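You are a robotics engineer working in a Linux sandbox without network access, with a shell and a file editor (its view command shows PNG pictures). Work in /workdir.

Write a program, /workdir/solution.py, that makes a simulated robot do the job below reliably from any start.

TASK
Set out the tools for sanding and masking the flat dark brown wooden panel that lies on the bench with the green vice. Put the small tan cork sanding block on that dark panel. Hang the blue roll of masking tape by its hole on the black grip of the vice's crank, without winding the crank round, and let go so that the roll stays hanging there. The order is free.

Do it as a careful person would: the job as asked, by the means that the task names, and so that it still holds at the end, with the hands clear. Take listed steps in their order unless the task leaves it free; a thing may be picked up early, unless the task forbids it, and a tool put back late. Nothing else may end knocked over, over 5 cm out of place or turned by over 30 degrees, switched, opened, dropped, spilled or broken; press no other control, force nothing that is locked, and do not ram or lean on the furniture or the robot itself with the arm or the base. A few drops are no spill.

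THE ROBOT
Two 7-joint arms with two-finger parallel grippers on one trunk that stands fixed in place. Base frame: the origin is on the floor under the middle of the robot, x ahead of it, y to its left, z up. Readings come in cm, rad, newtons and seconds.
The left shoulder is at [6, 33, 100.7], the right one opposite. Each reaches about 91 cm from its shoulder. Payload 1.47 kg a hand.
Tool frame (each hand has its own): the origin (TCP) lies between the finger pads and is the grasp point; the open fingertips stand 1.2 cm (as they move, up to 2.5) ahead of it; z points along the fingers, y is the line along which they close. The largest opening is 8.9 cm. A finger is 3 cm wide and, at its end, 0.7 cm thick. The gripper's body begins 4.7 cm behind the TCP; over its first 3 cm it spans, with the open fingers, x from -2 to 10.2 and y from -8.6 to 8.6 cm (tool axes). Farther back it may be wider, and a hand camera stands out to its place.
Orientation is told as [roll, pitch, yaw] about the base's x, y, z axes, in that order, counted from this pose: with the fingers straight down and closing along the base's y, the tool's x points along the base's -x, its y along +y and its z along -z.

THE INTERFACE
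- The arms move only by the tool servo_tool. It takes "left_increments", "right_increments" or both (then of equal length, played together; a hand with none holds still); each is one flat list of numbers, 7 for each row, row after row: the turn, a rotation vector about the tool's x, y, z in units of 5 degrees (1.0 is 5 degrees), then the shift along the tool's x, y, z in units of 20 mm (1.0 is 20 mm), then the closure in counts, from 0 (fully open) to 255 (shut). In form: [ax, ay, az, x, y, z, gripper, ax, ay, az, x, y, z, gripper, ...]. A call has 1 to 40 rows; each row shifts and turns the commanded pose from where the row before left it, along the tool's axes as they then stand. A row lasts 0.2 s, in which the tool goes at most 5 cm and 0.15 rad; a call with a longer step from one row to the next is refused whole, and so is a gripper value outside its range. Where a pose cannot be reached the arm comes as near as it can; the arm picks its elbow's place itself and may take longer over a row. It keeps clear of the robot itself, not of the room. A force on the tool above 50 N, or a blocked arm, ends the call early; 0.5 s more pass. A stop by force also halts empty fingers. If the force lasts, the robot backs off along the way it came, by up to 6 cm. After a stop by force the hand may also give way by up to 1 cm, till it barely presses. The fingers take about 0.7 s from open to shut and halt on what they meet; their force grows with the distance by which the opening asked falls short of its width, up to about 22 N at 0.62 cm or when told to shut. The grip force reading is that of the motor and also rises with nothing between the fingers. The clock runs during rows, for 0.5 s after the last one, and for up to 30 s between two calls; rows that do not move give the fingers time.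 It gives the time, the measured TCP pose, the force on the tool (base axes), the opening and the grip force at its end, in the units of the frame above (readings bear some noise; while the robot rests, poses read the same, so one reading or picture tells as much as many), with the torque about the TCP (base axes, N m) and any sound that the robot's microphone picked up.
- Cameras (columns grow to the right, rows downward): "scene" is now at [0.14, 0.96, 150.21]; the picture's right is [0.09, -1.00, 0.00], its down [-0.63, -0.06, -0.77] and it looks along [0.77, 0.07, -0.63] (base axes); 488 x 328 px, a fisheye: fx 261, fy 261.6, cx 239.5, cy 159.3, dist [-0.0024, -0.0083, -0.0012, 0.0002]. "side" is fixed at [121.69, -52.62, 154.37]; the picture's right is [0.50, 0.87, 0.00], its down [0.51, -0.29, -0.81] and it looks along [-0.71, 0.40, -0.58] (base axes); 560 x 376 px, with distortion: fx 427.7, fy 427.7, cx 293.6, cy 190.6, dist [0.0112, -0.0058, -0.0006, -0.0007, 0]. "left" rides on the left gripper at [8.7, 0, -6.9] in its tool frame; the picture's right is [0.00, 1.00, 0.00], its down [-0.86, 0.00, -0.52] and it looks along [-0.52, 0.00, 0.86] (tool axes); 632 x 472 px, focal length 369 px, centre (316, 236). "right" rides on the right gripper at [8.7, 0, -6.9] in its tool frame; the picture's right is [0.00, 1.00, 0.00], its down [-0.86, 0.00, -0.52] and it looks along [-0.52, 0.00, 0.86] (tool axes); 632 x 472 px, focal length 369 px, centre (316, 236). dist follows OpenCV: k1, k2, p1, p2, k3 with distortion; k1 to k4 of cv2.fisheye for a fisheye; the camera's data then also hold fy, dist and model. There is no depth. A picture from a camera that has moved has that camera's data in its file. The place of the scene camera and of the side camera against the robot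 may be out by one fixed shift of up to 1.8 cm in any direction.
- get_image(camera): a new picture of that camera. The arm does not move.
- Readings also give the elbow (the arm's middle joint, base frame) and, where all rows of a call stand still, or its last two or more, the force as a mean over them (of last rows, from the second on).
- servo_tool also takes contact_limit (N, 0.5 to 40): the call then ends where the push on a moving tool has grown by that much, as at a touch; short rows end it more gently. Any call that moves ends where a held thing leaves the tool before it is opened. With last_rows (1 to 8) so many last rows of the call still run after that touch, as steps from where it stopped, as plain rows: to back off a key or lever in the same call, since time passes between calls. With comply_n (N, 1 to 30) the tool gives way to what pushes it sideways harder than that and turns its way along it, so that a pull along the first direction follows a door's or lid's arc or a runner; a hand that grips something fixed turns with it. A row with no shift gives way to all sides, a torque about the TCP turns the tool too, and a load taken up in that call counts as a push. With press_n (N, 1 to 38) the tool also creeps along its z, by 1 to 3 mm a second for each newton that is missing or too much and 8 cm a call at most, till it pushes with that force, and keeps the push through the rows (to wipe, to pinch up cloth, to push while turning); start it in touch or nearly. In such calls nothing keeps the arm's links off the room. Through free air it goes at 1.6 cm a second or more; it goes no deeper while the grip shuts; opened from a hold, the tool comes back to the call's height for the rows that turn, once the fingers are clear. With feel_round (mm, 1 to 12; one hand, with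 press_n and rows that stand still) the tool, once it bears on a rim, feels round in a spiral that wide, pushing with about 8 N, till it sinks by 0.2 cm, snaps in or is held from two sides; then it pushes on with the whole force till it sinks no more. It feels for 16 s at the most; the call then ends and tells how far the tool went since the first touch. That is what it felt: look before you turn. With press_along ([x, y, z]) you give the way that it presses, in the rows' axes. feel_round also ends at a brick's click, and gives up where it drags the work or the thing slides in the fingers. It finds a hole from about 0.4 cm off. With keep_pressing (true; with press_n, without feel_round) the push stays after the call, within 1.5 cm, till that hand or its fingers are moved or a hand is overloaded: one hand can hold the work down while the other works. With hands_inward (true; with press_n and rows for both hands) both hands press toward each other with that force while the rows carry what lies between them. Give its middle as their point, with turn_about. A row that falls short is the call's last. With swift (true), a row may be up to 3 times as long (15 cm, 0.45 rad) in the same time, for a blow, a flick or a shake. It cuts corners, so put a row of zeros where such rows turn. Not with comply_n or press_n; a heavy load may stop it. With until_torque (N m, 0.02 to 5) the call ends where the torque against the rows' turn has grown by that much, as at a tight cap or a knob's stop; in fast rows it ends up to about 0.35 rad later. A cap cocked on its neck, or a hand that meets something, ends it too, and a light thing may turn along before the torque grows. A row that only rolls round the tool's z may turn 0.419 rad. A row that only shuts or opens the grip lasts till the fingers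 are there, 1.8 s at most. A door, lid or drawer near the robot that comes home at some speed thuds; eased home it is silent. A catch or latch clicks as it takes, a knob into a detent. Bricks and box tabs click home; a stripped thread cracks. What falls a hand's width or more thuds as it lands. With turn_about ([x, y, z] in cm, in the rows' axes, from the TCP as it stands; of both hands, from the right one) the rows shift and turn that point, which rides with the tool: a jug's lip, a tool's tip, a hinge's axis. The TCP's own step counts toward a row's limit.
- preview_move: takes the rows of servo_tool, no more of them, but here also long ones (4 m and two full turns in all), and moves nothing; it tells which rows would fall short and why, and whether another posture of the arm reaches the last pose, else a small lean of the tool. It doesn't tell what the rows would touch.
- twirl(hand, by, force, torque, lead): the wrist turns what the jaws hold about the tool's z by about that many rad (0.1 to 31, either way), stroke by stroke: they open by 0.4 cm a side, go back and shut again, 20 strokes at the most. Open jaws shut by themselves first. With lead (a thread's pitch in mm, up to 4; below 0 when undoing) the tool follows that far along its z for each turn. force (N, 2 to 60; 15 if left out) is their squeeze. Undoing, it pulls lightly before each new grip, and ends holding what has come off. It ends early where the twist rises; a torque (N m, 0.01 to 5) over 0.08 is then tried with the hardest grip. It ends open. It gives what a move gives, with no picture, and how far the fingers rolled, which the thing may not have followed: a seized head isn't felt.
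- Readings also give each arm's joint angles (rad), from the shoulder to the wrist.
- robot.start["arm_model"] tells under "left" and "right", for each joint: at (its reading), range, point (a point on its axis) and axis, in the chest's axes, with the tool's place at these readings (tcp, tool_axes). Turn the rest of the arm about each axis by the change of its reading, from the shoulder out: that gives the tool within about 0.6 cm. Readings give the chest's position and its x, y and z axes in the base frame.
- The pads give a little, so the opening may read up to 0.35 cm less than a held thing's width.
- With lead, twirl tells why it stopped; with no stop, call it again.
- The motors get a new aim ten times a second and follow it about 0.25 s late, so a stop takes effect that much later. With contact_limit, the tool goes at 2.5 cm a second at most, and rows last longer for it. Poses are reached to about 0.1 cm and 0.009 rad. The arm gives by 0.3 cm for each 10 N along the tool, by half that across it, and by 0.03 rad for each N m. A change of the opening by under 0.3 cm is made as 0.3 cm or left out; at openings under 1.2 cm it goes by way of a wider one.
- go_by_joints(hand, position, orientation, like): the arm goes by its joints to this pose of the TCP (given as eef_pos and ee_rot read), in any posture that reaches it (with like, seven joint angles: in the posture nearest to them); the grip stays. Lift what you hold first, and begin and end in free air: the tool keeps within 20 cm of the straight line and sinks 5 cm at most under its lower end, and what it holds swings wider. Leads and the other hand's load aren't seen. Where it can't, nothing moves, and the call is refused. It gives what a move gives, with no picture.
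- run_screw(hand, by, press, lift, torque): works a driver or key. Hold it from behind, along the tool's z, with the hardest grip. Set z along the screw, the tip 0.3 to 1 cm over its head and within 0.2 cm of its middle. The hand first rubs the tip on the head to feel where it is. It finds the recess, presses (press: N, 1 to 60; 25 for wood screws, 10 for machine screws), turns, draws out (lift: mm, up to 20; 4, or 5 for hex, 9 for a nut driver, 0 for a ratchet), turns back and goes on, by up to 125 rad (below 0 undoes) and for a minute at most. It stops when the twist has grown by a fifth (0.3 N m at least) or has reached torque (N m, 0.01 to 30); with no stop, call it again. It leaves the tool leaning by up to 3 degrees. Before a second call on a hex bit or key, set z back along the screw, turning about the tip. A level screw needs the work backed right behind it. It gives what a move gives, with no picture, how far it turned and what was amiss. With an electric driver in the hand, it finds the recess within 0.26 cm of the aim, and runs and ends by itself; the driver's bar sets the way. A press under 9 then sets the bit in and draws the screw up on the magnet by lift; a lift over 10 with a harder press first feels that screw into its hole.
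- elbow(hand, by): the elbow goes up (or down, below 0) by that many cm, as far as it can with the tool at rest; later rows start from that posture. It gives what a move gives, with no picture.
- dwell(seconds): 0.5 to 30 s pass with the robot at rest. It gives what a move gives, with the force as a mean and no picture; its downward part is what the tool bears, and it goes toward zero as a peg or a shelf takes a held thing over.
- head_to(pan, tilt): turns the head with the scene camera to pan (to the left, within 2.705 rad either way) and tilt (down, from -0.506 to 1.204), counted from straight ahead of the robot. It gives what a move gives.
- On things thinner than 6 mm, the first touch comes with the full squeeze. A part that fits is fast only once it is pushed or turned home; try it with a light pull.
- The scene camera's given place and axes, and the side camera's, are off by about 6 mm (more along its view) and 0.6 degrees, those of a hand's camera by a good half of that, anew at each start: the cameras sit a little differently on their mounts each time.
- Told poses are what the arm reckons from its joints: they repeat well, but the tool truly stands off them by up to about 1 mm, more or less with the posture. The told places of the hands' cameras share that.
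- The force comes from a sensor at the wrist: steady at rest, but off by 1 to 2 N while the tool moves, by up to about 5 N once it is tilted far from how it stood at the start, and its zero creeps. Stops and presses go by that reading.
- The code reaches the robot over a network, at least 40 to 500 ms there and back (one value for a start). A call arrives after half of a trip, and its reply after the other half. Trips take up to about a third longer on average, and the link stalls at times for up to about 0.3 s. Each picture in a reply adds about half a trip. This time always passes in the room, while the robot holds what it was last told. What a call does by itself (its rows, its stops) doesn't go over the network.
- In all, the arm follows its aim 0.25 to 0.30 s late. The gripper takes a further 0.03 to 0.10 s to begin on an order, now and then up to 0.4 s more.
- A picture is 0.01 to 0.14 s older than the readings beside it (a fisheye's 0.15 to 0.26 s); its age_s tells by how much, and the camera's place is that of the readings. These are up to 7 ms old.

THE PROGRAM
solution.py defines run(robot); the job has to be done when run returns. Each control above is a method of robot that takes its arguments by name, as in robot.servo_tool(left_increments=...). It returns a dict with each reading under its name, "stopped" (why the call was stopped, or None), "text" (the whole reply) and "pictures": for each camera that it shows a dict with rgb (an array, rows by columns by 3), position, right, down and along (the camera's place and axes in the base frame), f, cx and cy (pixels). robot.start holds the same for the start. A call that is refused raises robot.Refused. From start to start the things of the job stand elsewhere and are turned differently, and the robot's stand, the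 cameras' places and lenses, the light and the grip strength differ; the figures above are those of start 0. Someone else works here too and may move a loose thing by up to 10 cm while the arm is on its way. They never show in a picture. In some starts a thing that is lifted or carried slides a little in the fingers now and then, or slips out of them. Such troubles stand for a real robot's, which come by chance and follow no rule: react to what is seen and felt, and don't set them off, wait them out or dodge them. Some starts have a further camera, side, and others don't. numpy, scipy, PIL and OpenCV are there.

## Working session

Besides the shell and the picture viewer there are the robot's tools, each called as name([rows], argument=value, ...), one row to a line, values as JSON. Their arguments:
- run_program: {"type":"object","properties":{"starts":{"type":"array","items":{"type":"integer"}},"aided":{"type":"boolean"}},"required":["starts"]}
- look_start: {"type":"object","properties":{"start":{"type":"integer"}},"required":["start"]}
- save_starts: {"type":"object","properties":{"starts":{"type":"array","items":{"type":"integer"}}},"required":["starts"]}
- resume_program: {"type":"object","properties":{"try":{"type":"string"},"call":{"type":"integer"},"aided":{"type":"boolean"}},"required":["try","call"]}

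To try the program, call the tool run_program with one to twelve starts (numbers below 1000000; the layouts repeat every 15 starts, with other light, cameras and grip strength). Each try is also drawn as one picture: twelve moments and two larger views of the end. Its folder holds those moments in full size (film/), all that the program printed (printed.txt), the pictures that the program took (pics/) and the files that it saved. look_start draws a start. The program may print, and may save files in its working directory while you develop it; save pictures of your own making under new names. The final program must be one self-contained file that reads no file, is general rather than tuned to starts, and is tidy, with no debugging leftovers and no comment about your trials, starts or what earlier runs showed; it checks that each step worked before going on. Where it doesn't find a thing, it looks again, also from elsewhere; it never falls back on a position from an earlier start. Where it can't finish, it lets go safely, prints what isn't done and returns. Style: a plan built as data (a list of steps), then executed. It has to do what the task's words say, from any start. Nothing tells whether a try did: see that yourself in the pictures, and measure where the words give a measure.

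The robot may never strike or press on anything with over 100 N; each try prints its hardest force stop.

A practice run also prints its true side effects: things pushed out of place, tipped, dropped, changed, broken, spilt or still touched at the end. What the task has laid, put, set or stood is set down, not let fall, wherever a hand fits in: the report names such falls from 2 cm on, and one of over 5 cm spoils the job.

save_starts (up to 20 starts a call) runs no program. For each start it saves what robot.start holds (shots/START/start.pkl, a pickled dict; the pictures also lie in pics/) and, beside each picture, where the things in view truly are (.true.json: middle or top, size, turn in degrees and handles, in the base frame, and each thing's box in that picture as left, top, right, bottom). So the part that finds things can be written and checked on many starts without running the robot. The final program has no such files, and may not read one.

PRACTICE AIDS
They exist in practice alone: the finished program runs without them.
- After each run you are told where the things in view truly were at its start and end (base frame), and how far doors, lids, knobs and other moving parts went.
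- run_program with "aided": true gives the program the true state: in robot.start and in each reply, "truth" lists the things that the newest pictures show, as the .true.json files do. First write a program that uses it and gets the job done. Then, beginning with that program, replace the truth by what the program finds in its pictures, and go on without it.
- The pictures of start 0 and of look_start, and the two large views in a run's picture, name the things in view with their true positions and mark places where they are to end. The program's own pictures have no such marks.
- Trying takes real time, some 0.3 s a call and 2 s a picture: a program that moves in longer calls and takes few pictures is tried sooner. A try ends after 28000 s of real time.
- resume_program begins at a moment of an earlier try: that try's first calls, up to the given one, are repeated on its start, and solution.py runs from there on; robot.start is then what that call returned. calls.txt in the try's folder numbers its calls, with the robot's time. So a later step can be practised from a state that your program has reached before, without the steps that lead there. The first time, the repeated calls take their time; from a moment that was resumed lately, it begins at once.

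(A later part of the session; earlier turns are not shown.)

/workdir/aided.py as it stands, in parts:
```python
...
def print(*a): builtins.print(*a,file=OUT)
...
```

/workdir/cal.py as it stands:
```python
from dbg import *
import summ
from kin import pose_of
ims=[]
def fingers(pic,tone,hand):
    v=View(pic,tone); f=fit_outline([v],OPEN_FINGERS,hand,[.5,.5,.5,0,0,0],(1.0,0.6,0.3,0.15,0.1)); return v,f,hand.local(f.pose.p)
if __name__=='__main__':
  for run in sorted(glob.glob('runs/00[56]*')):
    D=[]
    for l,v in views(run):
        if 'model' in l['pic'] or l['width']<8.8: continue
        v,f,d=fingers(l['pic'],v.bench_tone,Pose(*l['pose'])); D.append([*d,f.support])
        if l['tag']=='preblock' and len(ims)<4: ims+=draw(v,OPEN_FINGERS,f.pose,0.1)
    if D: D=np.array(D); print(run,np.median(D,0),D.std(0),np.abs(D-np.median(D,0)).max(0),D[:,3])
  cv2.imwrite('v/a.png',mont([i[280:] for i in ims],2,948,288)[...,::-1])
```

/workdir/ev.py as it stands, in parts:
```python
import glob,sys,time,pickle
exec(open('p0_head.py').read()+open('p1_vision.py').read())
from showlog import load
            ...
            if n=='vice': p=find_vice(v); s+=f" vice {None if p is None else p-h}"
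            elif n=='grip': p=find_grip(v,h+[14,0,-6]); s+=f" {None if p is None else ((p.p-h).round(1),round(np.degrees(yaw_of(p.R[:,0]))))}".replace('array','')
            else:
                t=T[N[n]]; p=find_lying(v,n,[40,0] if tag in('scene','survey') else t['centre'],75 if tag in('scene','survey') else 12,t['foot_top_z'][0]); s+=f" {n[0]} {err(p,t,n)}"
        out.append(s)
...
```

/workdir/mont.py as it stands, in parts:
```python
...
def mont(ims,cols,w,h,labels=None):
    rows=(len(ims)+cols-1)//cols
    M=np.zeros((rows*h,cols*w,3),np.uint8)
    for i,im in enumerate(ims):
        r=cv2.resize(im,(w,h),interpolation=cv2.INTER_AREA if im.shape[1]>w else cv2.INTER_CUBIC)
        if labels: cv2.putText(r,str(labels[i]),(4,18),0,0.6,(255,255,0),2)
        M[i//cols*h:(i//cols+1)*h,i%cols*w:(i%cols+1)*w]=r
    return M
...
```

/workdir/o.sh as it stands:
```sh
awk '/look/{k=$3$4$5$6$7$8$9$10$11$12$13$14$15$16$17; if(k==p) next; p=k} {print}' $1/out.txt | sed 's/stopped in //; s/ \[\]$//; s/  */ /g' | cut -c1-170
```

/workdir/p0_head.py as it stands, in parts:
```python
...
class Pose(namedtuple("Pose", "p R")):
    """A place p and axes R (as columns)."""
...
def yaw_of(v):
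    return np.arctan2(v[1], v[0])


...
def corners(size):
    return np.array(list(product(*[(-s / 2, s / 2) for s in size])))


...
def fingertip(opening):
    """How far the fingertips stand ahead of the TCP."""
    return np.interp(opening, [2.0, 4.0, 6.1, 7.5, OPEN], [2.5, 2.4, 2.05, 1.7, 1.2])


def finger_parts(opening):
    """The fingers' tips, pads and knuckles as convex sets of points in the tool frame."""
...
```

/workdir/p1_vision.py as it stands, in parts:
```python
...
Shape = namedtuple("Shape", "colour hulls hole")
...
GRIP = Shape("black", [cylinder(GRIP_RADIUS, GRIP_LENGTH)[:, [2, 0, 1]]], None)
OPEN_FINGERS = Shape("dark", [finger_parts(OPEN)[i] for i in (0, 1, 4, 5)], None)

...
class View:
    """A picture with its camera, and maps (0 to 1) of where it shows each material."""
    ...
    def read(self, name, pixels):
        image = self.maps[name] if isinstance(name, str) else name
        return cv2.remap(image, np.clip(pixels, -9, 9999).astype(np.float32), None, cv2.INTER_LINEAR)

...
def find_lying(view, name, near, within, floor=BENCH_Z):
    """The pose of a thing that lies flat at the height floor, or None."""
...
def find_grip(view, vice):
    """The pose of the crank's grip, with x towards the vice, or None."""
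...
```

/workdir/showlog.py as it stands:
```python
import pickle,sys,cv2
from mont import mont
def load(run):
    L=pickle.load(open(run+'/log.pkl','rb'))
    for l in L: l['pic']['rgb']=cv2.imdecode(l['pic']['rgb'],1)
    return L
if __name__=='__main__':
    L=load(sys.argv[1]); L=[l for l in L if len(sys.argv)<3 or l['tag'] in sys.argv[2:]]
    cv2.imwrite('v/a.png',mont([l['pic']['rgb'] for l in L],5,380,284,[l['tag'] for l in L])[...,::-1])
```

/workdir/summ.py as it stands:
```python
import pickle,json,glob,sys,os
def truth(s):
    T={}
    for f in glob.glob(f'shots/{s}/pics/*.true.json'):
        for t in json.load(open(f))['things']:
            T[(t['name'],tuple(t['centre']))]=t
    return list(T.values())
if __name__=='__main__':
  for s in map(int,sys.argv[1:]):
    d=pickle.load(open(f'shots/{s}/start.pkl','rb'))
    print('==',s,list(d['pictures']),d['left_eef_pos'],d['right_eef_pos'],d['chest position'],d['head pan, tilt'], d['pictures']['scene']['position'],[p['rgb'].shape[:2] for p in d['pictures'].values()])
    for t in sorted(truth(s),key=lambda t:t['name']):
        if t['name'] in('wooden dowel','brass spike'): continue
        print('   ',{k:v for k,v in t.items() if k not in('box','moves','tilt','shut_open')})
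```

```bash
cd /workdir && python summ.py 0 | cut -c1-260; python - <<'E'
from summ import truth
import pickle
for s in range(15):
    T=truth(s); d=pickle.load(open(f'shots/{s}/start.pkl','rb'))
    g=lambda n:[t for t in T if t['name']==n]
    o=f"{s:2d} "
    for n in ('cork sanding block','walnut top panel','masking tape'):
        o+=f" {n[:4]} "+str([(t['centre'][:2],t['yaw']) for t in g(n)])
    o+=' crank '+str([(t['handles'],t['axis']) for t in g('bench vice crank')])
    print(o,d['left_eef_pos'],d['right_eef_pos'])
E
```

```text
== 0 ['scene', 'right', 'left', 'side'] [36.63, 13.73, 118.5] [33.44, -20.36, 116.8] [0.0, 0.0, 100.69] [0.093, 0.688] [1.4000e-01 9.6000e-01 1.5021e+02] [(328, 488), (472, 632), (472, 632), (376, 560)]
    {'name': 'bench vice crank', 'centre': [44.9, 15.0, 97.3], 'handles': [[42.5, 15.0, 100.0]], 'axis': [1.0, 0.0, 0.0], 'pivot': [47.0, 15.0, 93.2], 'now': 0.0}
    {'name': 'bench vice jaw', 'centre': [52.8, 15.0, 95.4], 'axis': [1.0, 0.0, 0.0], 'now': 0.0}
    {'name': 'cork sanding block', 'centre': [56.5, -15.2, 89.7], 'size': [6.2, 11.0, 3.4], 'yaw': 141.0, 'foot_top_z': [88.0, 91.4]}
    {'name': 'masking tape', 'centre': [70.0, 0.6, 89.2], 'size': [11.2, 11.2, 2.5], 'yaw': -54.0, 'foot_top_z': [88.0, 90.5]}
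    {'name': 'parts bin', 'centre': [57.5, -35.1, 91.6], 'size': [9.8, 14.0, 7.2], 'yaw': -90.0, 'foot_top_z': [88.0, 95.2]}
    {'name': 'parts bin', 'centre': [57.5, -45.6, 91.6], 'size': [9.8, 14.0, 7.2], 'yaw': -90.0, 'foot_top_z': [88.0, 95.2]}
    {'name': 'walnut top panel', 'centre': [78.0, -39.1, 88.9], 'size': [26.0, 16.0, 1.8], 'yaw': -90.0, 'foot_top_z': [88.0, 89.8]}
 0  cork [([56.5, -15.2], 141.0)] waln [([78.0, -39.1], -90.0)] mask [([70.0, 0.6], -54.0)] crank [([[42.5, 15.0, 100.0]], [1.0, 0.0, 0.0])] [36.63, 13.73, 118.5] [33.44, -20.36, 116.8]
 1  cork [([79.8, -7.1], -121.0)] waln [([77.4, -30.4], 76.0)] mask [([59.7, -7.9], 103.0)] crank [([[42.5, 20.0, 100.0]], [1.0, 0.0, 0.0])] [37.5, 11.37, 109.05] [34.4, -18.69, 119.1]
 2  cork [([87.4, -14.3], -67.0)] waln [([80.2, -37.7], 87.0)] mask [([65.8, -13.9], 20.0)] crank [([[47.5, 10.0, 100.0]], [1.0, 0.0, 0.0])] [37.44, 11.51, 119.21] [34.36, -18.76, 115.79]
 3  cork [([84.7, -14.6], -124.0)] waln [([86.4, -44.7], 93.0)] mask [([68.2, 2.0], 87.0)] crank [([[47.5, 15.0, 100.0]], [1.0, 0.0, 0.0])] [37.91, 9.82, 115.3] [40.12, -23.07, 109.3]
 4  cork [([65.8, -61.2], 4.0)] waln [([32.5, -84.7], -124.0)] mask [([52.2, -44.3], -55.0)] crank [([[47.7, -19.4, 100.0]], [0.71, -0.71, 0.0])] [38.99, -4.02, 106.95] [33.66, -45.88, 113.79]
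 5  cork [([82.1, 2.7], 79.0)] waln [([78.7, -16.8], 96.0)] mask [([59.2, -3.6], 62.0)] crank [([[42.5, 20.0, 100.0]], [1.0, 0.0, 0.0])] [36.41, 14.46, 114.62] [35.98, -15.4, 114.85]
 6  cork [([76.1, 4.3], -60.0)] waln [([80.8, -17.9], 95.0)] mask [([60.5, -3.4], 138.0)] crank [([[42.5, 15.0, 100.0]], [1.0, 0.0, 0.0])] [35.51, 16.43, 111.93] [36.18, -14.94, 110.59]
 7  cork [([74.5, -4.4], -86.0)] waln [([77.9, -48.7], 77.0)] mask [([54.2, -11.2], 93.0)] crank [([[42.5, 15.0, 100.0]], [1.0, 0.0, 0.0])] [36.84, 13.18, 109.16] [33.56, -20.2, 114.89]
 8  cork [([81.1, -23.8], 94.0)] waln [([80.1, -47.0], 93.0)] mask [([58.6, -14.6], -41.0)] crank [([[42.5, 10.0, 100.0]], [1.0, 0.0, 0.0])] [38.91, 4.35, 106.99] [30.64, -24.45, 118.74]
 9  cork [([82.7, -7.0], 106.0)] waln [([82.5, -28.0], -90.0)] mask [([65.7, 6.5], 142.0)] crank [([[42.5, 20.0, 100.0]], [1.0, 0.0, 0.0])] [41.89, 19.71, 112.63] [35.53, -16.41, 115.61]
10  cork [([93.1, -12.4], 98.0)] waln [([77.1, -33.6], 99.0)] mask [([68.8, -9.4], -133.0)] crank [([[42.5, 15.0, 100.0]], [1.0, 0.0, 0.0])] [38.04, 9.31, 119.13] [34.16, -19.05, 119.81]
11  cork [([82.1, -0.5], -70.0)] waln [([84.7, -20.2], -89.0)] mask [([65.3, -2.9], 115.0)] crank [([[47.5, 20.0, 100.0]], [1.0, 0.0, 0.0])] [34.22, 19.04, 111.73] [36.68, -13.62, 109.58]
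12  cork [([74.7, 4.2], 97.0)] waln [([77.0, -19.1], -105.0)] mask [([56.1, 6.7], -95.0)] crank [([[42.5, 20.0, 100.0]], [1.0, 0.0, 0.0])] [34.18, 19.08, 114.97] [38.37, -7.84, 110.57]
13  cork [([90.0, -7.4], -86.0)] waln [([84.3, -30.4], 74.0)] mask [([67.0, -1.1], 4.0)] crank [([[47.5, 15.0, 100.0]], [1.0, 0.0, 0.0])] [36.3, 14.65, 110.89] [36.68, -13.53, 113.44]
14  cork [([53.3, -65.6], -35.0)] waln [([33.8, -84.7], -153.0)] mask [([44.2, -47.9], 69.0)] crank [([[47.7, -19.4, 100.0]], [0.71, -0.71, 0.0])] [31.72, -4.69, 114.95] [35.85, -42.27, 114.17]
```

```bash
cd /workdir && time python ev.py; cat mont.py; python - <<'E'
from showlog import load
from mont import mont
import cv2,glob
ims=[];tags=[]
for r in sorted(glob.glob('runs/006*')):
    for l in load(r):
        if l['tag'] in('scene','survey'): ims.append(l['pic']['rgb']); tags.append(r[5:]+l['tag'])
cv2.imwrite('v/a.png',mont(ims,4,480,358,tags)[...,::-1])
E
```

```text
runs/005_start1 scene: b [ 2.2 -0.1] 1 p [ 1.9 -0.5] -0 r [1.5 0. ] vice [15.5 -1.  -6. ] | survey: b [ 0.2 -0.2] -0 p [ 0.1 -0.1] -0 r [ 0.2 -0.1] | panel: p [ 0.2 -0.2] -0 | block: b [ 0.2 -0.2] -0 | preblock: b [ 0.  -0.2] -0 | placed: b NONE p [ 0.1 -0.2] -0 | tape: r [ 0.2 -0. ] | grip1: (([ 2.3, -0. ,  0. ]), 0) | grip2: (([ 0.6, -0.1,  0. ]), 0) | pretape: r [-0.2 -0.3] 

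runs/006_start0 scene: b [ 2.1 -0.5] -1 p [ 3.4 -1.3] 1 r [2.4 0.1] vice [15.5  0.  -6. ] | survey: b [-0.4  0.1] -1 p [-0.9  0.9] 0 r [-0.7 -0.2] | panel: p [-0.8  0.6] 0 | block: b [-0.7  0.2] -3 | preblock: b [-0.8 -0.4] 0 | nearblock: b [-1.  -0.4] 1 | preblock: b [-0.8 -0.5] 3 | nearblock: b [-0.8 -0.5] 2 | placed: b [-0.5  0.4] 2 p NONE | tape: r [-0.8 -0.1] | grip1: (([ 1.5, -0. ,  0. ]), 1) | grip2: (([-0.5,  0.2,  0. ]), -1) | pretape: r [-0.   0.6] | neartape: r [0.1 0.5] 

runs/006_start10 scene: b [2.8 0.1] -2 p [ 2.6 -0.4] 1 r [2.1 0.2] vice [15.5  0.  -6. ] | survey: b [-0.4  0.3] 0 p [-0.7  0.3] -0 r [-0.5  0.3] | panel: p [-0.5  0.4] -0 | block: b [-0.4  0.2] -0 | preblock: b [-0.4  0.1] -0 | nearblock: b [-0.5  0.1] -0 | placed: b [-0.5  0.4] -1 p [-0.5  0.3] -0 | tape: r [-0.5  0.2] | grip1: (([1.8, 0.1, 0. ]), 1) | grip2: (([-0.1,  0.2,  0. ]), 0) | pretape: r [0.2 0.2] | neartape: r NONE 

runs/006_start12 scene: b [1.7 0.4] 1 p [ 1.6 -0. ] 1 r [1.1 0.4] vice [14.5 -1.  -6. ] | survey: b [-0.  -0.6] 1 p [-0.3 -0.4] -0 r [ 0.2 -0.4] | panel: p [-0.2 -0.2] 0 | block: b [ 0.  -0.3] 1 | preblock: b [-0.1 -0.2] 0 | nearblock: b [-0.1 -0.2] 1 | placed: b [-0.2 -0. ] 0 p [-0.3 -0.4] -0 | tape: r [ 0.  -0.3] | grip1: (([ 0.2, -0.3,  0. ]), 0) | grip2: (([-0. , -0.2,  0. ]), -1) | pretape: r [-0.3  0.1] | neartape: r [-0.5  0.2] | pretape: r [-0.3  0.2] | pretape: r [-0.3  0.1] | neartape: r [-0.3  0. ] 

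runs/006_start2 scene: b [ 2.1 -0. ] -2 p [ 1.3 -0.1] -1 r [ 1.6 -0. ] vice [15.5  0.  -6. ] | survey: b [-0.2 -0.2] -0 p [-0.4 -0. ] -0 r [-0.2 -0.2] | panel: p [-0.3 -0.1] -1 | block: b [-0.2 -0. ] 1 | preblock: b [-0.2 -0.1] -0 | nearblock: b [-0.1 -0. ] -0 | placed: b [-0.2  0.1] 0 p [-0.3 -0. ] -0 | tape: r [-0.1 -0.1] | grip1: (([ 0.1, -0.1,  0. ]), 0) | grip2: (([0.3, 0. , 0. ]), 0) | pretape: r [-0.1  0.1] | neartape: r [-0.   0.1] 

runs/006_start4 scene: b [ 0.5 -1.8] 0 p NONE r [ 0.6 -1.5] vice [  9.3 -11.6  -6. ] 

runs/006_start5 scene: b [0.9 0.3] 2 p [0.8 0.3] 1 r [0.6 0.3] vice [14.5 -1.  -6. ] | survey: b [ 0.2 -0.2] 1 p [0.1 0.2] -0 r [ 0.3 -0.1] | panel: p [ 0.1 -0.3] 0 | block: b [ 0.3 -0.1] 1 | preblock: b [ 0.1 -0.2] 1 | nearblock: b [-0.1 -0.3] 0 | preblock: b [ 0.1 -0.1] -0 | nearblock: b [ 0.1 -0.2] -0 | preblock: b [ 0.1 -0.2] 1 | nearblock: b [ 0.1 -0.2] -0 | placed: b [-0.  -0.6] -0 p [ 0.5 -0.2] 1 | tape: r [ 0.2 -0.1] | grip1: (([ 1.7, -0.1,  0. ]), 1) | grip2: (([ 0.2, -0.2,  0. ]), 1) | pretape: r [-0.3 -0.1] | neartape: r [-0.4 -0.2] 

import pickle,sys,numpy as np,cv2
def mont(ims,cols,w,h,labels=None):
    rows=(len(ims)+cols-1)//cols
    M=np.zeros((rows*h,cols*w,3),np.uint8)
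    for i,im in enumerate(ims):
        r=cv2.resize(im,(w,h),interpolation=cv2.INTER_AREA if im.shape[1]>w else cv2.INTER_CUBIC)
        if labels: cv2.putText(r,str(labels[i]),(4,18),0,0.6,(255,255,0),2)
        M[i//cols*h:(i//cols+1)*h,i%cols*w:(i%cols+1)*w]=r
    return M
if __name__=='__main__':
    cam=sys.argv[1]; out=sys.argv[2]; S=list(map(int,sys.argv[3:]))
    ims=[];L=[]
    for s in S:
        d=pickle.load(open(f'shots/{s}/start.pkl','rb'))
        if cam in d['pictures']: ims.append(d['pictures'][cam]['rgb']);L.append(s)
    cv2.imwrite(out,mont(ims,3,600,410,L)[...,::-1])
real	0m23.246s
user	0m22.733s
sys	0m0.223s
```

View /workdir/v/a.png

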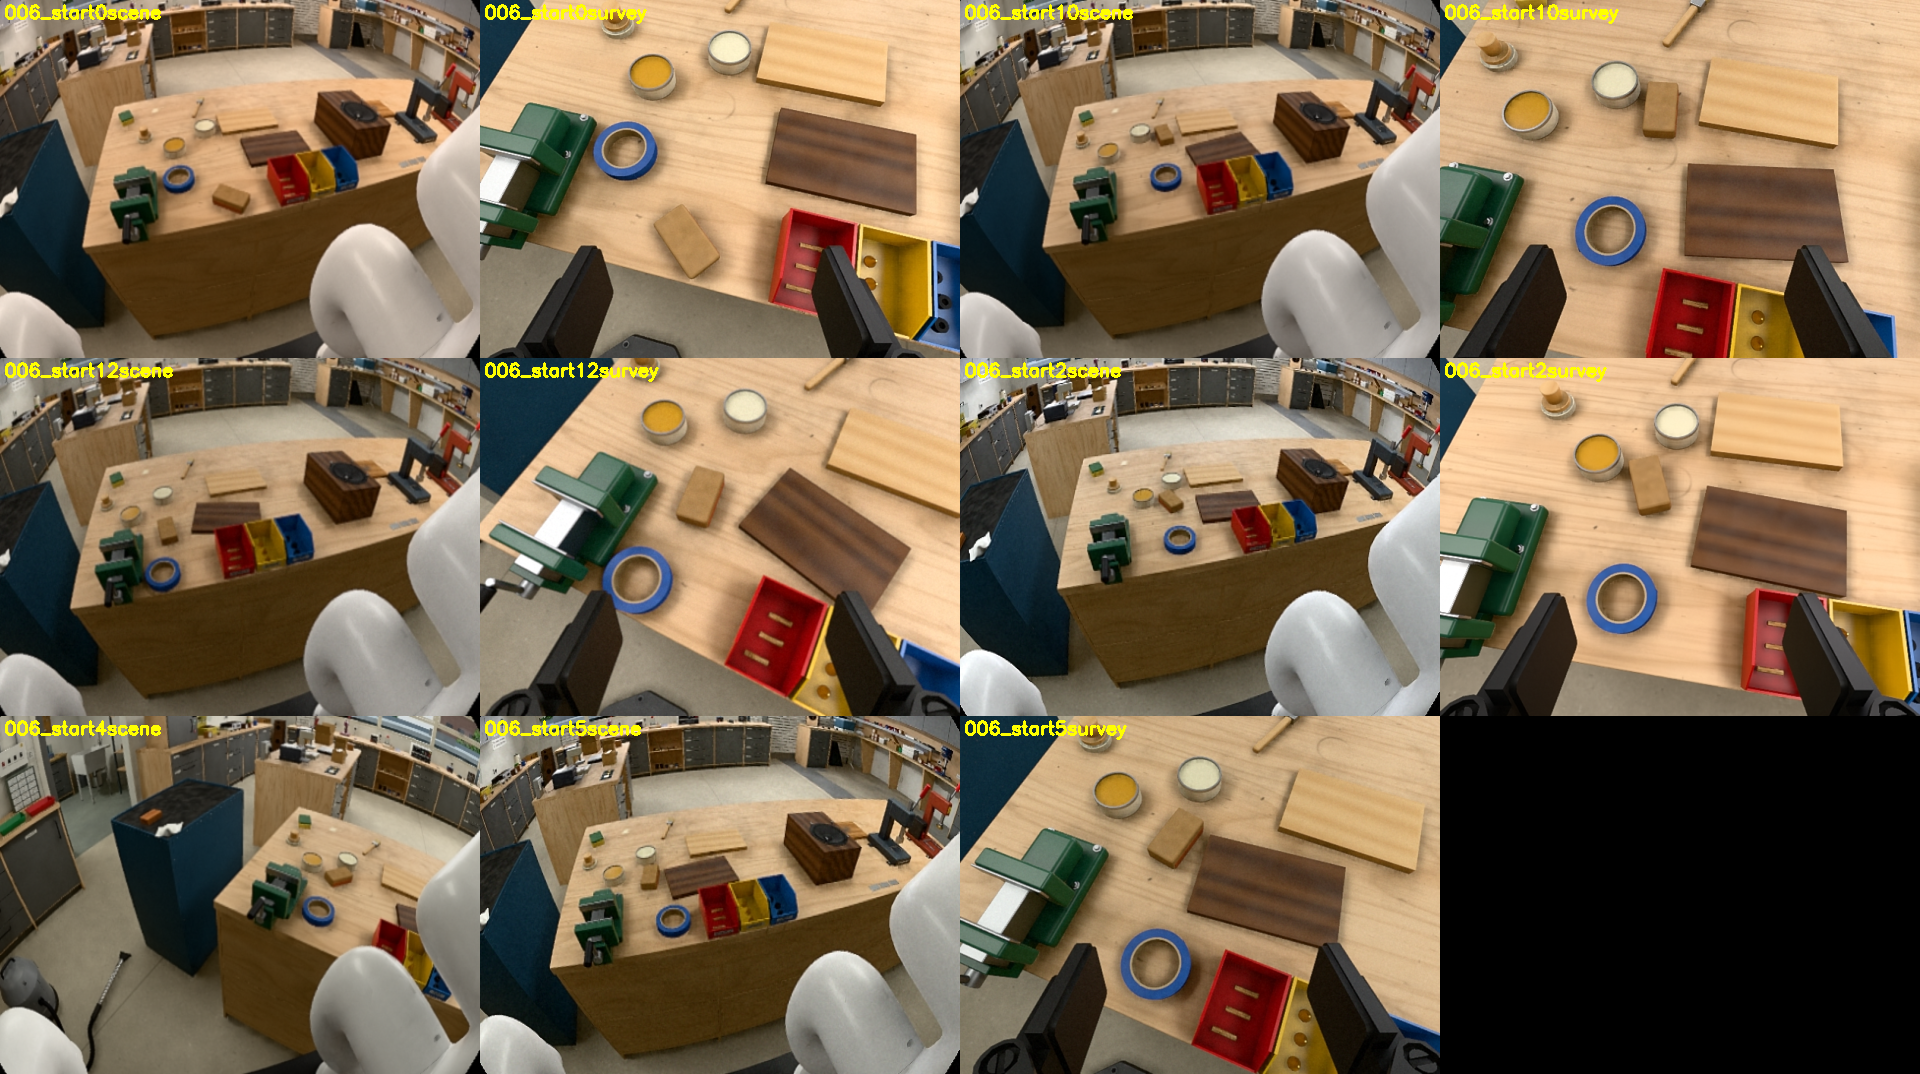

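```bash
cd /workdir && python - <<'E'
import re
s=open('p1_vision.py').read()
s=s.replace('''OPEN_FINGERS = Shape("dark", [finger_parts(OPEN)[i] for i in (0, 1, 4, 5)], None)''',
'''OPEN_FINGERS = Shape("dark", [corners([3, 0.65, 4]) + [0, side * (OPEN + 0.65) / 2, fingertip(OPEN) - 2] for side in (-1, 1)], None)''')
open('p1_vision.py','w').write(s)
E
python cal.py
```

```text
runs/005_start1 [0.22 0.09 0.01 0.76] [0.03 0.03 0.04 0.15] [0.05 0.07 0.08 0.34] [0.83 0.84 0.68 0.87 0.78 0.42 0.54 0.74]
runs/006_start0 [-0.5  -0.25  0.01  0.61] [0.15 0.09 0.09 0.22] [0.41 0.23 0.21 0.47] [0.78 0.89 0.65 0.14 0.53 0.37 0.5  0.27 0.61 0.69 0.81]
runs/006_start10 [ 0.15 -0.23 -0.66  0.84] [0.05 0.04 0.03 0.11] [0.08 0.1  0.06 0.17] [0.85 0.71 0.9  0.93 1.   0.7  0.67 0.69 0.84]
runs/006_start12 [-0.11  0.13  0.11  0.65] [0.06 0.03 0.07 0.12] [0.14 0.07 0.14 0.22] [0.84 0.74 0.43 0.58 0.63 0.72 0.48 0.65 0.73]
runs/006_start2 [-0.1  -0.04 -0.07  0.76] [0.13 0.06 0.08 0.07] [0.4  0.17 0.25 0.13] [0.76 0.9  0.68 0.84 0.82 0.72 0.69 0.73 0.81]
runs/006_start5 [-0.06  0.25  0.31  0.71] [0.06 0.03 0.08 0.17] [0.19 0.07 0.28 0.53] [0.86 0.7  0.45 0.59 0.64 0.78 0.79 0.8  0.79 0.78 0.78 0.18 0.58 0.44 0.64 0.72]
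```

View /workdir/v/a.png

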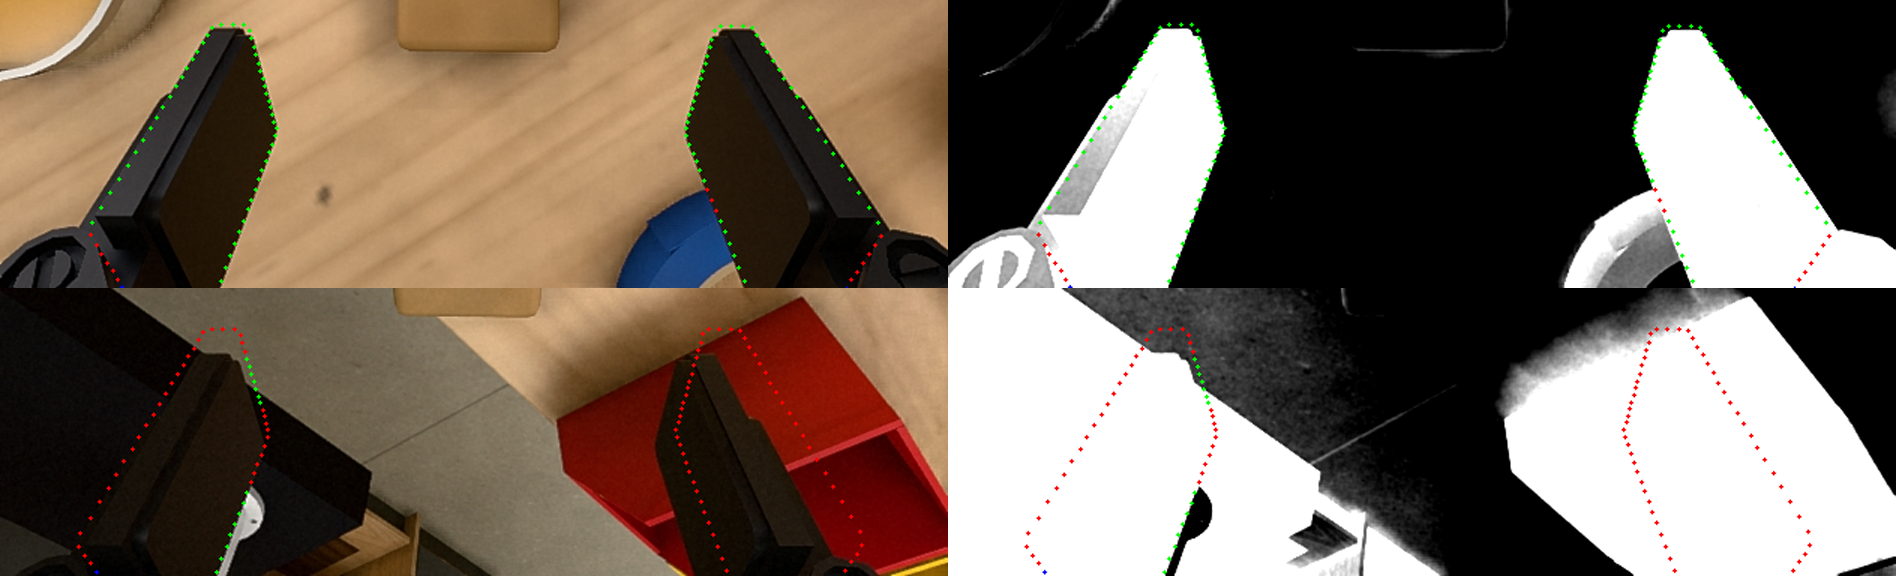

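```bash
cd /workdir && cat > ev2.py <<'E'
from cal import *
for run in sorted(glob.glob('runs/00[56]*')):
    ref={}; out=[]; C=[]
    for l in load(run):
        pic=l['pic']; T=l['truth']; tag=l['tag']; sc='model' in pic
        want={'survey':['block','panel','roll'],'panel':['panel'],'block':['block'],'preblock':['block'],'nearblock':['block'],'placed':['block','panel'],'tape':['roll'],'pretape':['roll'],'neartape':['roll'],'grip1':['grip'],'grip2':['grip']}.get(tag)
        if not want: continue
        hand=Pose(*l['pose'])
        v=View(pic,ref.get(sc),hand,l['width']); ref[sc]=v.bench_tone; s=tag+':'
        if l['width']>8.8:
            _,f,d=fingers(pic,v.bench_tone,hand)
            if f.support>0.72: C.append(d)
        if C: v.eye=v.eye-hand.R@np.median(C,0)
        h=np.array(T['bench vice crank']['handles'][0])
        for n in want:
            if n=='grip': p=find_grip(v,h+[14,0,-6]); s+=f" {None if p is None else ((p.p-h).round(1),round(np.degrees(yaw_of(p.R[:,0]))))}".replace('array','')
            else:
                t=T[N[n]]; p=find_lying(v,n,[40,0] if tag in('scene','survey') else t['centre'],75 if tag in('scene','survey') else 12,t['foot_top_z'][0]); s+=f" {n[0]} {err(p,t,n)}"
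        out.append(s)
    print(run,' | '.join(out),'\n')
E
python ev2.py
```

```text
runs/005_start1 survey: b [ 0.  -0.1] -0 p [-0.1  0.1] -0 r [ 0.1 -0.1] | panel: p [-0.1 -0.2] -0 | block: b [-0.  -0.1] -0 | preblock: b [-0.1 -0. ] -0 | placed: b NONE p [-0.1 -0.2] -0 | tape: r [-0. -0.] | grip1: (([ 0.3, -0. ,  0. ]), 0) | grip2: (([ 0.5, -0. ,  0. ]), 0) | pretape: r [-0.1 -0.1] 

runs/006_start0 survey: b [ 0. -0.] -1 p [-0.4  0.4] -0 r [-0.1 -0.1] | panel: p [-0.3  0.1] -0 | block: b [-0.2  0.1] -2 | preblock: b [-0.3 -0.2] 0 | nearblock: b [-0.4 -0.1] 1 | preblock: b [-0.3 -0.3] 3 | nearblock: b [-0.3 -0.2] 2 | placed: b [-0.   0.1] 2 p NONE | tape: r [-0.2 -0.1] | grip1: (([ 0.1, -0. ,  0. ]), 0) | grip2: (([-0., -0.,  0.]), -1) | pretape: r [-0.1  0.1] | neartape: r [-0. -0.] 

runs/006_start10 survey: b [-0.2  0. ] 1 p [-0.3  0.3] -1 r [-0.   0.1] | panel: p [-0.3  0.3] -0 | block: b [-0.1  0. ] -0 | preblock: b [-0.2 -0. ] -0 | nearblock: b [-0.1 -0.1] 0 | placed: b [-0.2  0.2] -0 p [-0.4  0.3] -0 | tape: r [-0.1  0. ] | grip1: (([0.2, 0. , 0. ]), 0) | grip2: (([ 0.4, -0. ,  0. ]), 0) | pretape: r [-0.1 -0.1] | neartape: r [-0.2 -0.2] 

runs/006_start12 survey: b [-0.  -0.4] 1 p [-0.3 -0.2] -0 r [ 0.2 -0.3] | panel: p [-0.1 -0.1] 0 | block: b [-0.  -0.2] 1 | preblock: b [-0.1 -0.1] 0 | nearblock: b [-0. -0.] 0 | placed: b [-0.1  0.1] 0 p [-0.2 -0.3] -0 | tape: r [ 0.  -0.1] | grip1: (([ 0.2, -0.1,  0. ]), 0) | grip2: (([ 0. , -0.1,  0. ]), -1) | pretape: r [-0.2  0. ] | neartape: r [-0.3  0.1] | pretape: r [-0.1  0.1] | pretape: r [-0.1  0.1] | neartape: r [-0.1 -0. ] 

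runs/006_start2 survey: b [ 0.2 -0.3] -0 p [ 0.1 -0.4] -0 r [ 0.1 -0.3] | panel: p [-0.1 -0.2] -0 | block: b [ 0.1 -0.1] 0 | preblock: b [-0.  -0.1] -0 | nearblock: b [ 0. -0.] -0 | placed: b [-0.1  0. ] 0 p [-0.2 -0.1] -0 | tape: r [-0.  -0.1] | grip1: (([ 0.2, -0. ,  0. ]), 0) | grip2: (([ 0.4, -0. ,  0. ]), 0) | pretape: r [-0.1  0. ] | neartape: r [-0.  -0.1] 

runs/006_start4  

runs/006_start5 survey: b [0.  0.1] 1 p [-0.1  0.3] -0 r [0.1 0.2] | panel: p [-0.1  0.1] 0 | block: b [0.  0.1] 1 | preblock: b [-0.   0.1] 1 | nearblock: b [-0.1  0. ] 0 | preblock: b [0.  0.1] 0 | nearblock: b [0.1 0.1] 0 | preblock: b [0.  0.1] 0 | nearblock: b [0.  0.1] 0 | placed: b [-0.1 -0.2] 0 p [0.2 0.1] 1 | tape: r [-0.   0.1] | grip1: (([0.3, 0.1, 0. ]), 1) | grip2: (([0.1, 0.1, 0. ]), 1) | pretape: r [-0.1  0. ] | neartape: r [-0.1 -0.1] 
```

```bash
cd /workdir && python - <<'E'
from showlog import load
from mont import mont
import cv2,glob
ims=[];tags=[]
for r in ['runs/006_start10','runs/006_start2']:
    for l in load(r):
        if l['tag'] in('nearblock','heldblock','overpanel','placed','grip2','neartape','heldtape','prehang','lowered','back'): ims.append(l['pic']['rgb']); tags.append(r[14:]+l['tag'])
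cv2.imwrite('v/a.png',mont(ims,5,380,284,tags)[...,::-1])
E
sh o.sh runs/006_start10
```

```text
up t=1.3 err [ 0.02 0.06 -0.02] 0.0 q [ 1.23 -0.45 -0.48 1.6 -0.22 1.94 -2.43] F [0.3, 0.0, 0.1] w 8.89 0.1 
up t=3.0 err [-0.03 0.04 -0.04] 0.0 q [ 0.72 -0.1 -0.07 1.35 -0.01 1.9 -2.5 ] F [0.0, 0.0, -0.1] w 8.89 0.1 
jump [-1.51 -0.68 -0.02 1.78 -0.03 1.75 0.03] None
jump [-1.52 -0.69 -0.02 1.78 -0.02 1.74 0.03] None
 look scene [([93.1, -12.4, 89.7], 98.0, 0), ([68.8, -9.4, 89.2], -133.0, 0), ([77.1, -33.6, 88.9], 99.0, 0)]
jump [ 0.58 -0.24 -0.34 1.9 -0.18 0.57 0.12] None
vpanel t=19.6 err [-0.02 0.1 0.06] 0.001 q [ 0.42 -0.17 -0.43 2.22 -0.25 0.18 0.2 ] F [0.1, 0.1, -0.4] w 8.89 0.0 
vblock t=23.8 err [ 0.01 -0.12 -0.03] 0.002 q [ 0.42 0.6 -0.27 1.27 0.29 0.44 -0.17] F [-0.1, -0.3, -0.3] w 8.89 0.1 
block 45 2.5 [ 0.28608923 1.15483095 -0.09544896 0.77356988 -0.0323178 0.43532729
 0.16676079]
pre t=26.5 err [0.01 0.07 0.04] 0.006 q [ 0.47 0.8 -0.33 1.18 0.26 0.41 -0. ] F [0.2, 0.1, -0.3] w 8.89 0.1 
near t=30.2 err [ 0.04 -0.06 0.09] 0.005 q [ 0.4 1.05 -0.31 0.86 0.26 0.48 0.03] F [-0.1, -0.1, 0.3] w 8.89 0.1 
down t=33.4 err [-0.03 0.04 -0.08] 0.011 q [ 0.38 1.17 -0.3 0.78 0.25 0.44 0.05] F [-0.1, -0.1, 0.0] w 8.89 0.0 
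 grip 0 6.2 22.8 [-0.3, -0.2, -0.4]
lift t=37.0 err [ 0.05 -0.05 -0.05] 0.005 q [ 0.41 0.98 -0.3 0.98 0.25 0.43 0.02] F [0.0, -0.1, -1.3] w 6.2 22.6 
 look heldblock [([91.2, -12.9, 94.7], 97.0, 1), ([68.8, -9.4, 89.2], -133.0, 0), ([77.1, -33.6, 88.9], 99.0, 0)]
over t=41.0 err [0.03 0.06 0.1 ] 0.008 q [ 0.14 0.31 -0.11 2.05 0.36 -0.01 -0.31] F [0.2, 0.3, -1.3] w 6.2 23.1 
 look overpanel [([75.2, -33.6, 94.6], 89.0, 0), ([68.8, -9.4, 89.2], -133.0, 0), ([77.1, -33.6, 88.9], 99.0, 0)]
set t=44.1 err [ 0.06 -0.09 0.57] 0.004 q [ 0.07 0.37 -0.03 2.07 0.38 -0.09 -0.34] F [0.1, -0.1, 0.4] w 6.2 22.8 row 3 (right hand): the force on the tool changed
 grip 8.88 8.89 0.0 [-0.2, 0.0, -0.2]
off t=47.8 err [ 0.02 -0.06 0.01] 0.003 q [ 0.36 0.04 -0.36 2.19 0.07 0.13 -0.05] F [0.2, -0.2, -0.2] w 8.89 0.1 
 look placed [([75.2, -33.7, 91.5], 89.0, 0), ([68.8, -9.4, 89.2], -133.0, 0), ([77.1, -33.6, 88.9], 99.0, 0)]
jump [ 0.52 0.04 -0.16 1.78 0.01 0.72 -0.01] None
vgrip t=56.2 err [-0.01 0.02 0.04] 0.008 q [ 0.8 0.07 0.18 1.53 -0.26 1.1 0.55] F [-0.2, -0.4, -0.3] w 8.89 0.1 
vgrip t=59.5 err [0.06 0.07 0.07] 0.007 q [ 0.98 0.07 0.32 1.8 -0.98 1.18 1.65] F [0.3, -0.1, -0.4] w 8.89 0.0 
 grip 4.6 4.56 0.1 [-0.1, -0.2, -0.3]
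pre t=66.8 err [-0.08 -0.05 -0.05] 0.004 q [ 0.37 0.58 -0.01 1.01 0.01 1.55 1.66] F [0.2, -0.5, 0.0] w 4.56 0.0 
near t=69.4 err [-0.05 -0.04 -0.05] 0.004 q [ 0.37 0.56 -0.01 1.33 0.01 1.25 1.66] F [0.2, -0.6, 0.1] w 4.56 0.1 
down t=72.3 err [ 0.08 0.01 -0.01] 0.009 q [ 0.38 0.58 -0.02 1.41 0.01 1.15 1.67] F [0.2, -0.8, 0.5] w 4.56 0.0 
 grip 0 2.03 23.1 [-0.2, -0.8, 0.1]
lift t=76.2 err [0.05 0.08 0.03] 0.009 q [ 0.38 0.64 -0.02 0.86 0.01 1.66 1.66] F [0.1, -0.6, -1.0] w 2.03 23.1 
 look heldtape [([75.2, -33.7, 91.5], 89.0, 0), ([68.9, -9.3, 105.2], -133.0, 1), ([77.1, -33.6, 88.9], 99.0, 0)]
mid t=81.8 err [ 0.05 0. -0.04] 0.002 q [ 0.75 -0.41 0.2 2.27 -0.73 0.9 1.31] F [0.0, -0.4, -1.1] w 2.03 23.2 
prehang t=85.9 err [-0.03 0.06 -0.07] 0.006 q [ 0.78 0.33 0.75 2.25 -1.76 1.71 2.48] F [-0.1, -0.2, -1.4] w 2.03 22.7 
 look prehang [([75.2, -33.7, 91.5], 89.0, 0), ([35.9, 15.1, 99.4], -91.0, 90), ([77.1, -33.6, 88.9], 99.0, 0)]
thread t=90.1 err [ 0.05 -0.05 0.07] 0.002 q [ 0.69 0.34 0.66 2.21 -1.89 1.58 2.45] F [-0.1, 0.0, -1.5] w 2.03 23.1 
lower t=93.6 err [ 0.05 -0.05 0.36] 0.004 q [ 0.7 0.4 0.65 2.21 -1.92 1.61 2.49] F [-0.5, -0.4, 0.1] w 2.03 23.0 row 13 (right hand): the force on the tool change
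 look lowered [([75.2, -33.7, 91.5], 89.0, 0), ([43.3, 15.0, 97.2], -90.0, 90), ([77.1, -33.6, 88.9], 99.0, 0)]
 grip 3.6 3.59 0.0 [-0.2, -0.3, -0.5]
back t=99.8 err [-0.04 -0.02 0.01] 0.002 q [ 0.84 0.38 0.74 2.26 -1.74 1.77 2.52] F [0.0, -0.2, -0.6] w 3.59 0.0 
up t=102.5 err [-0.02 0.01 -5.74] 0.22 q [ 0.65 -0.06 0.78 2.18 -1.31 1.25 2.07] F [0.0, -0.2, -0.3] w 3.59 0.1 
```

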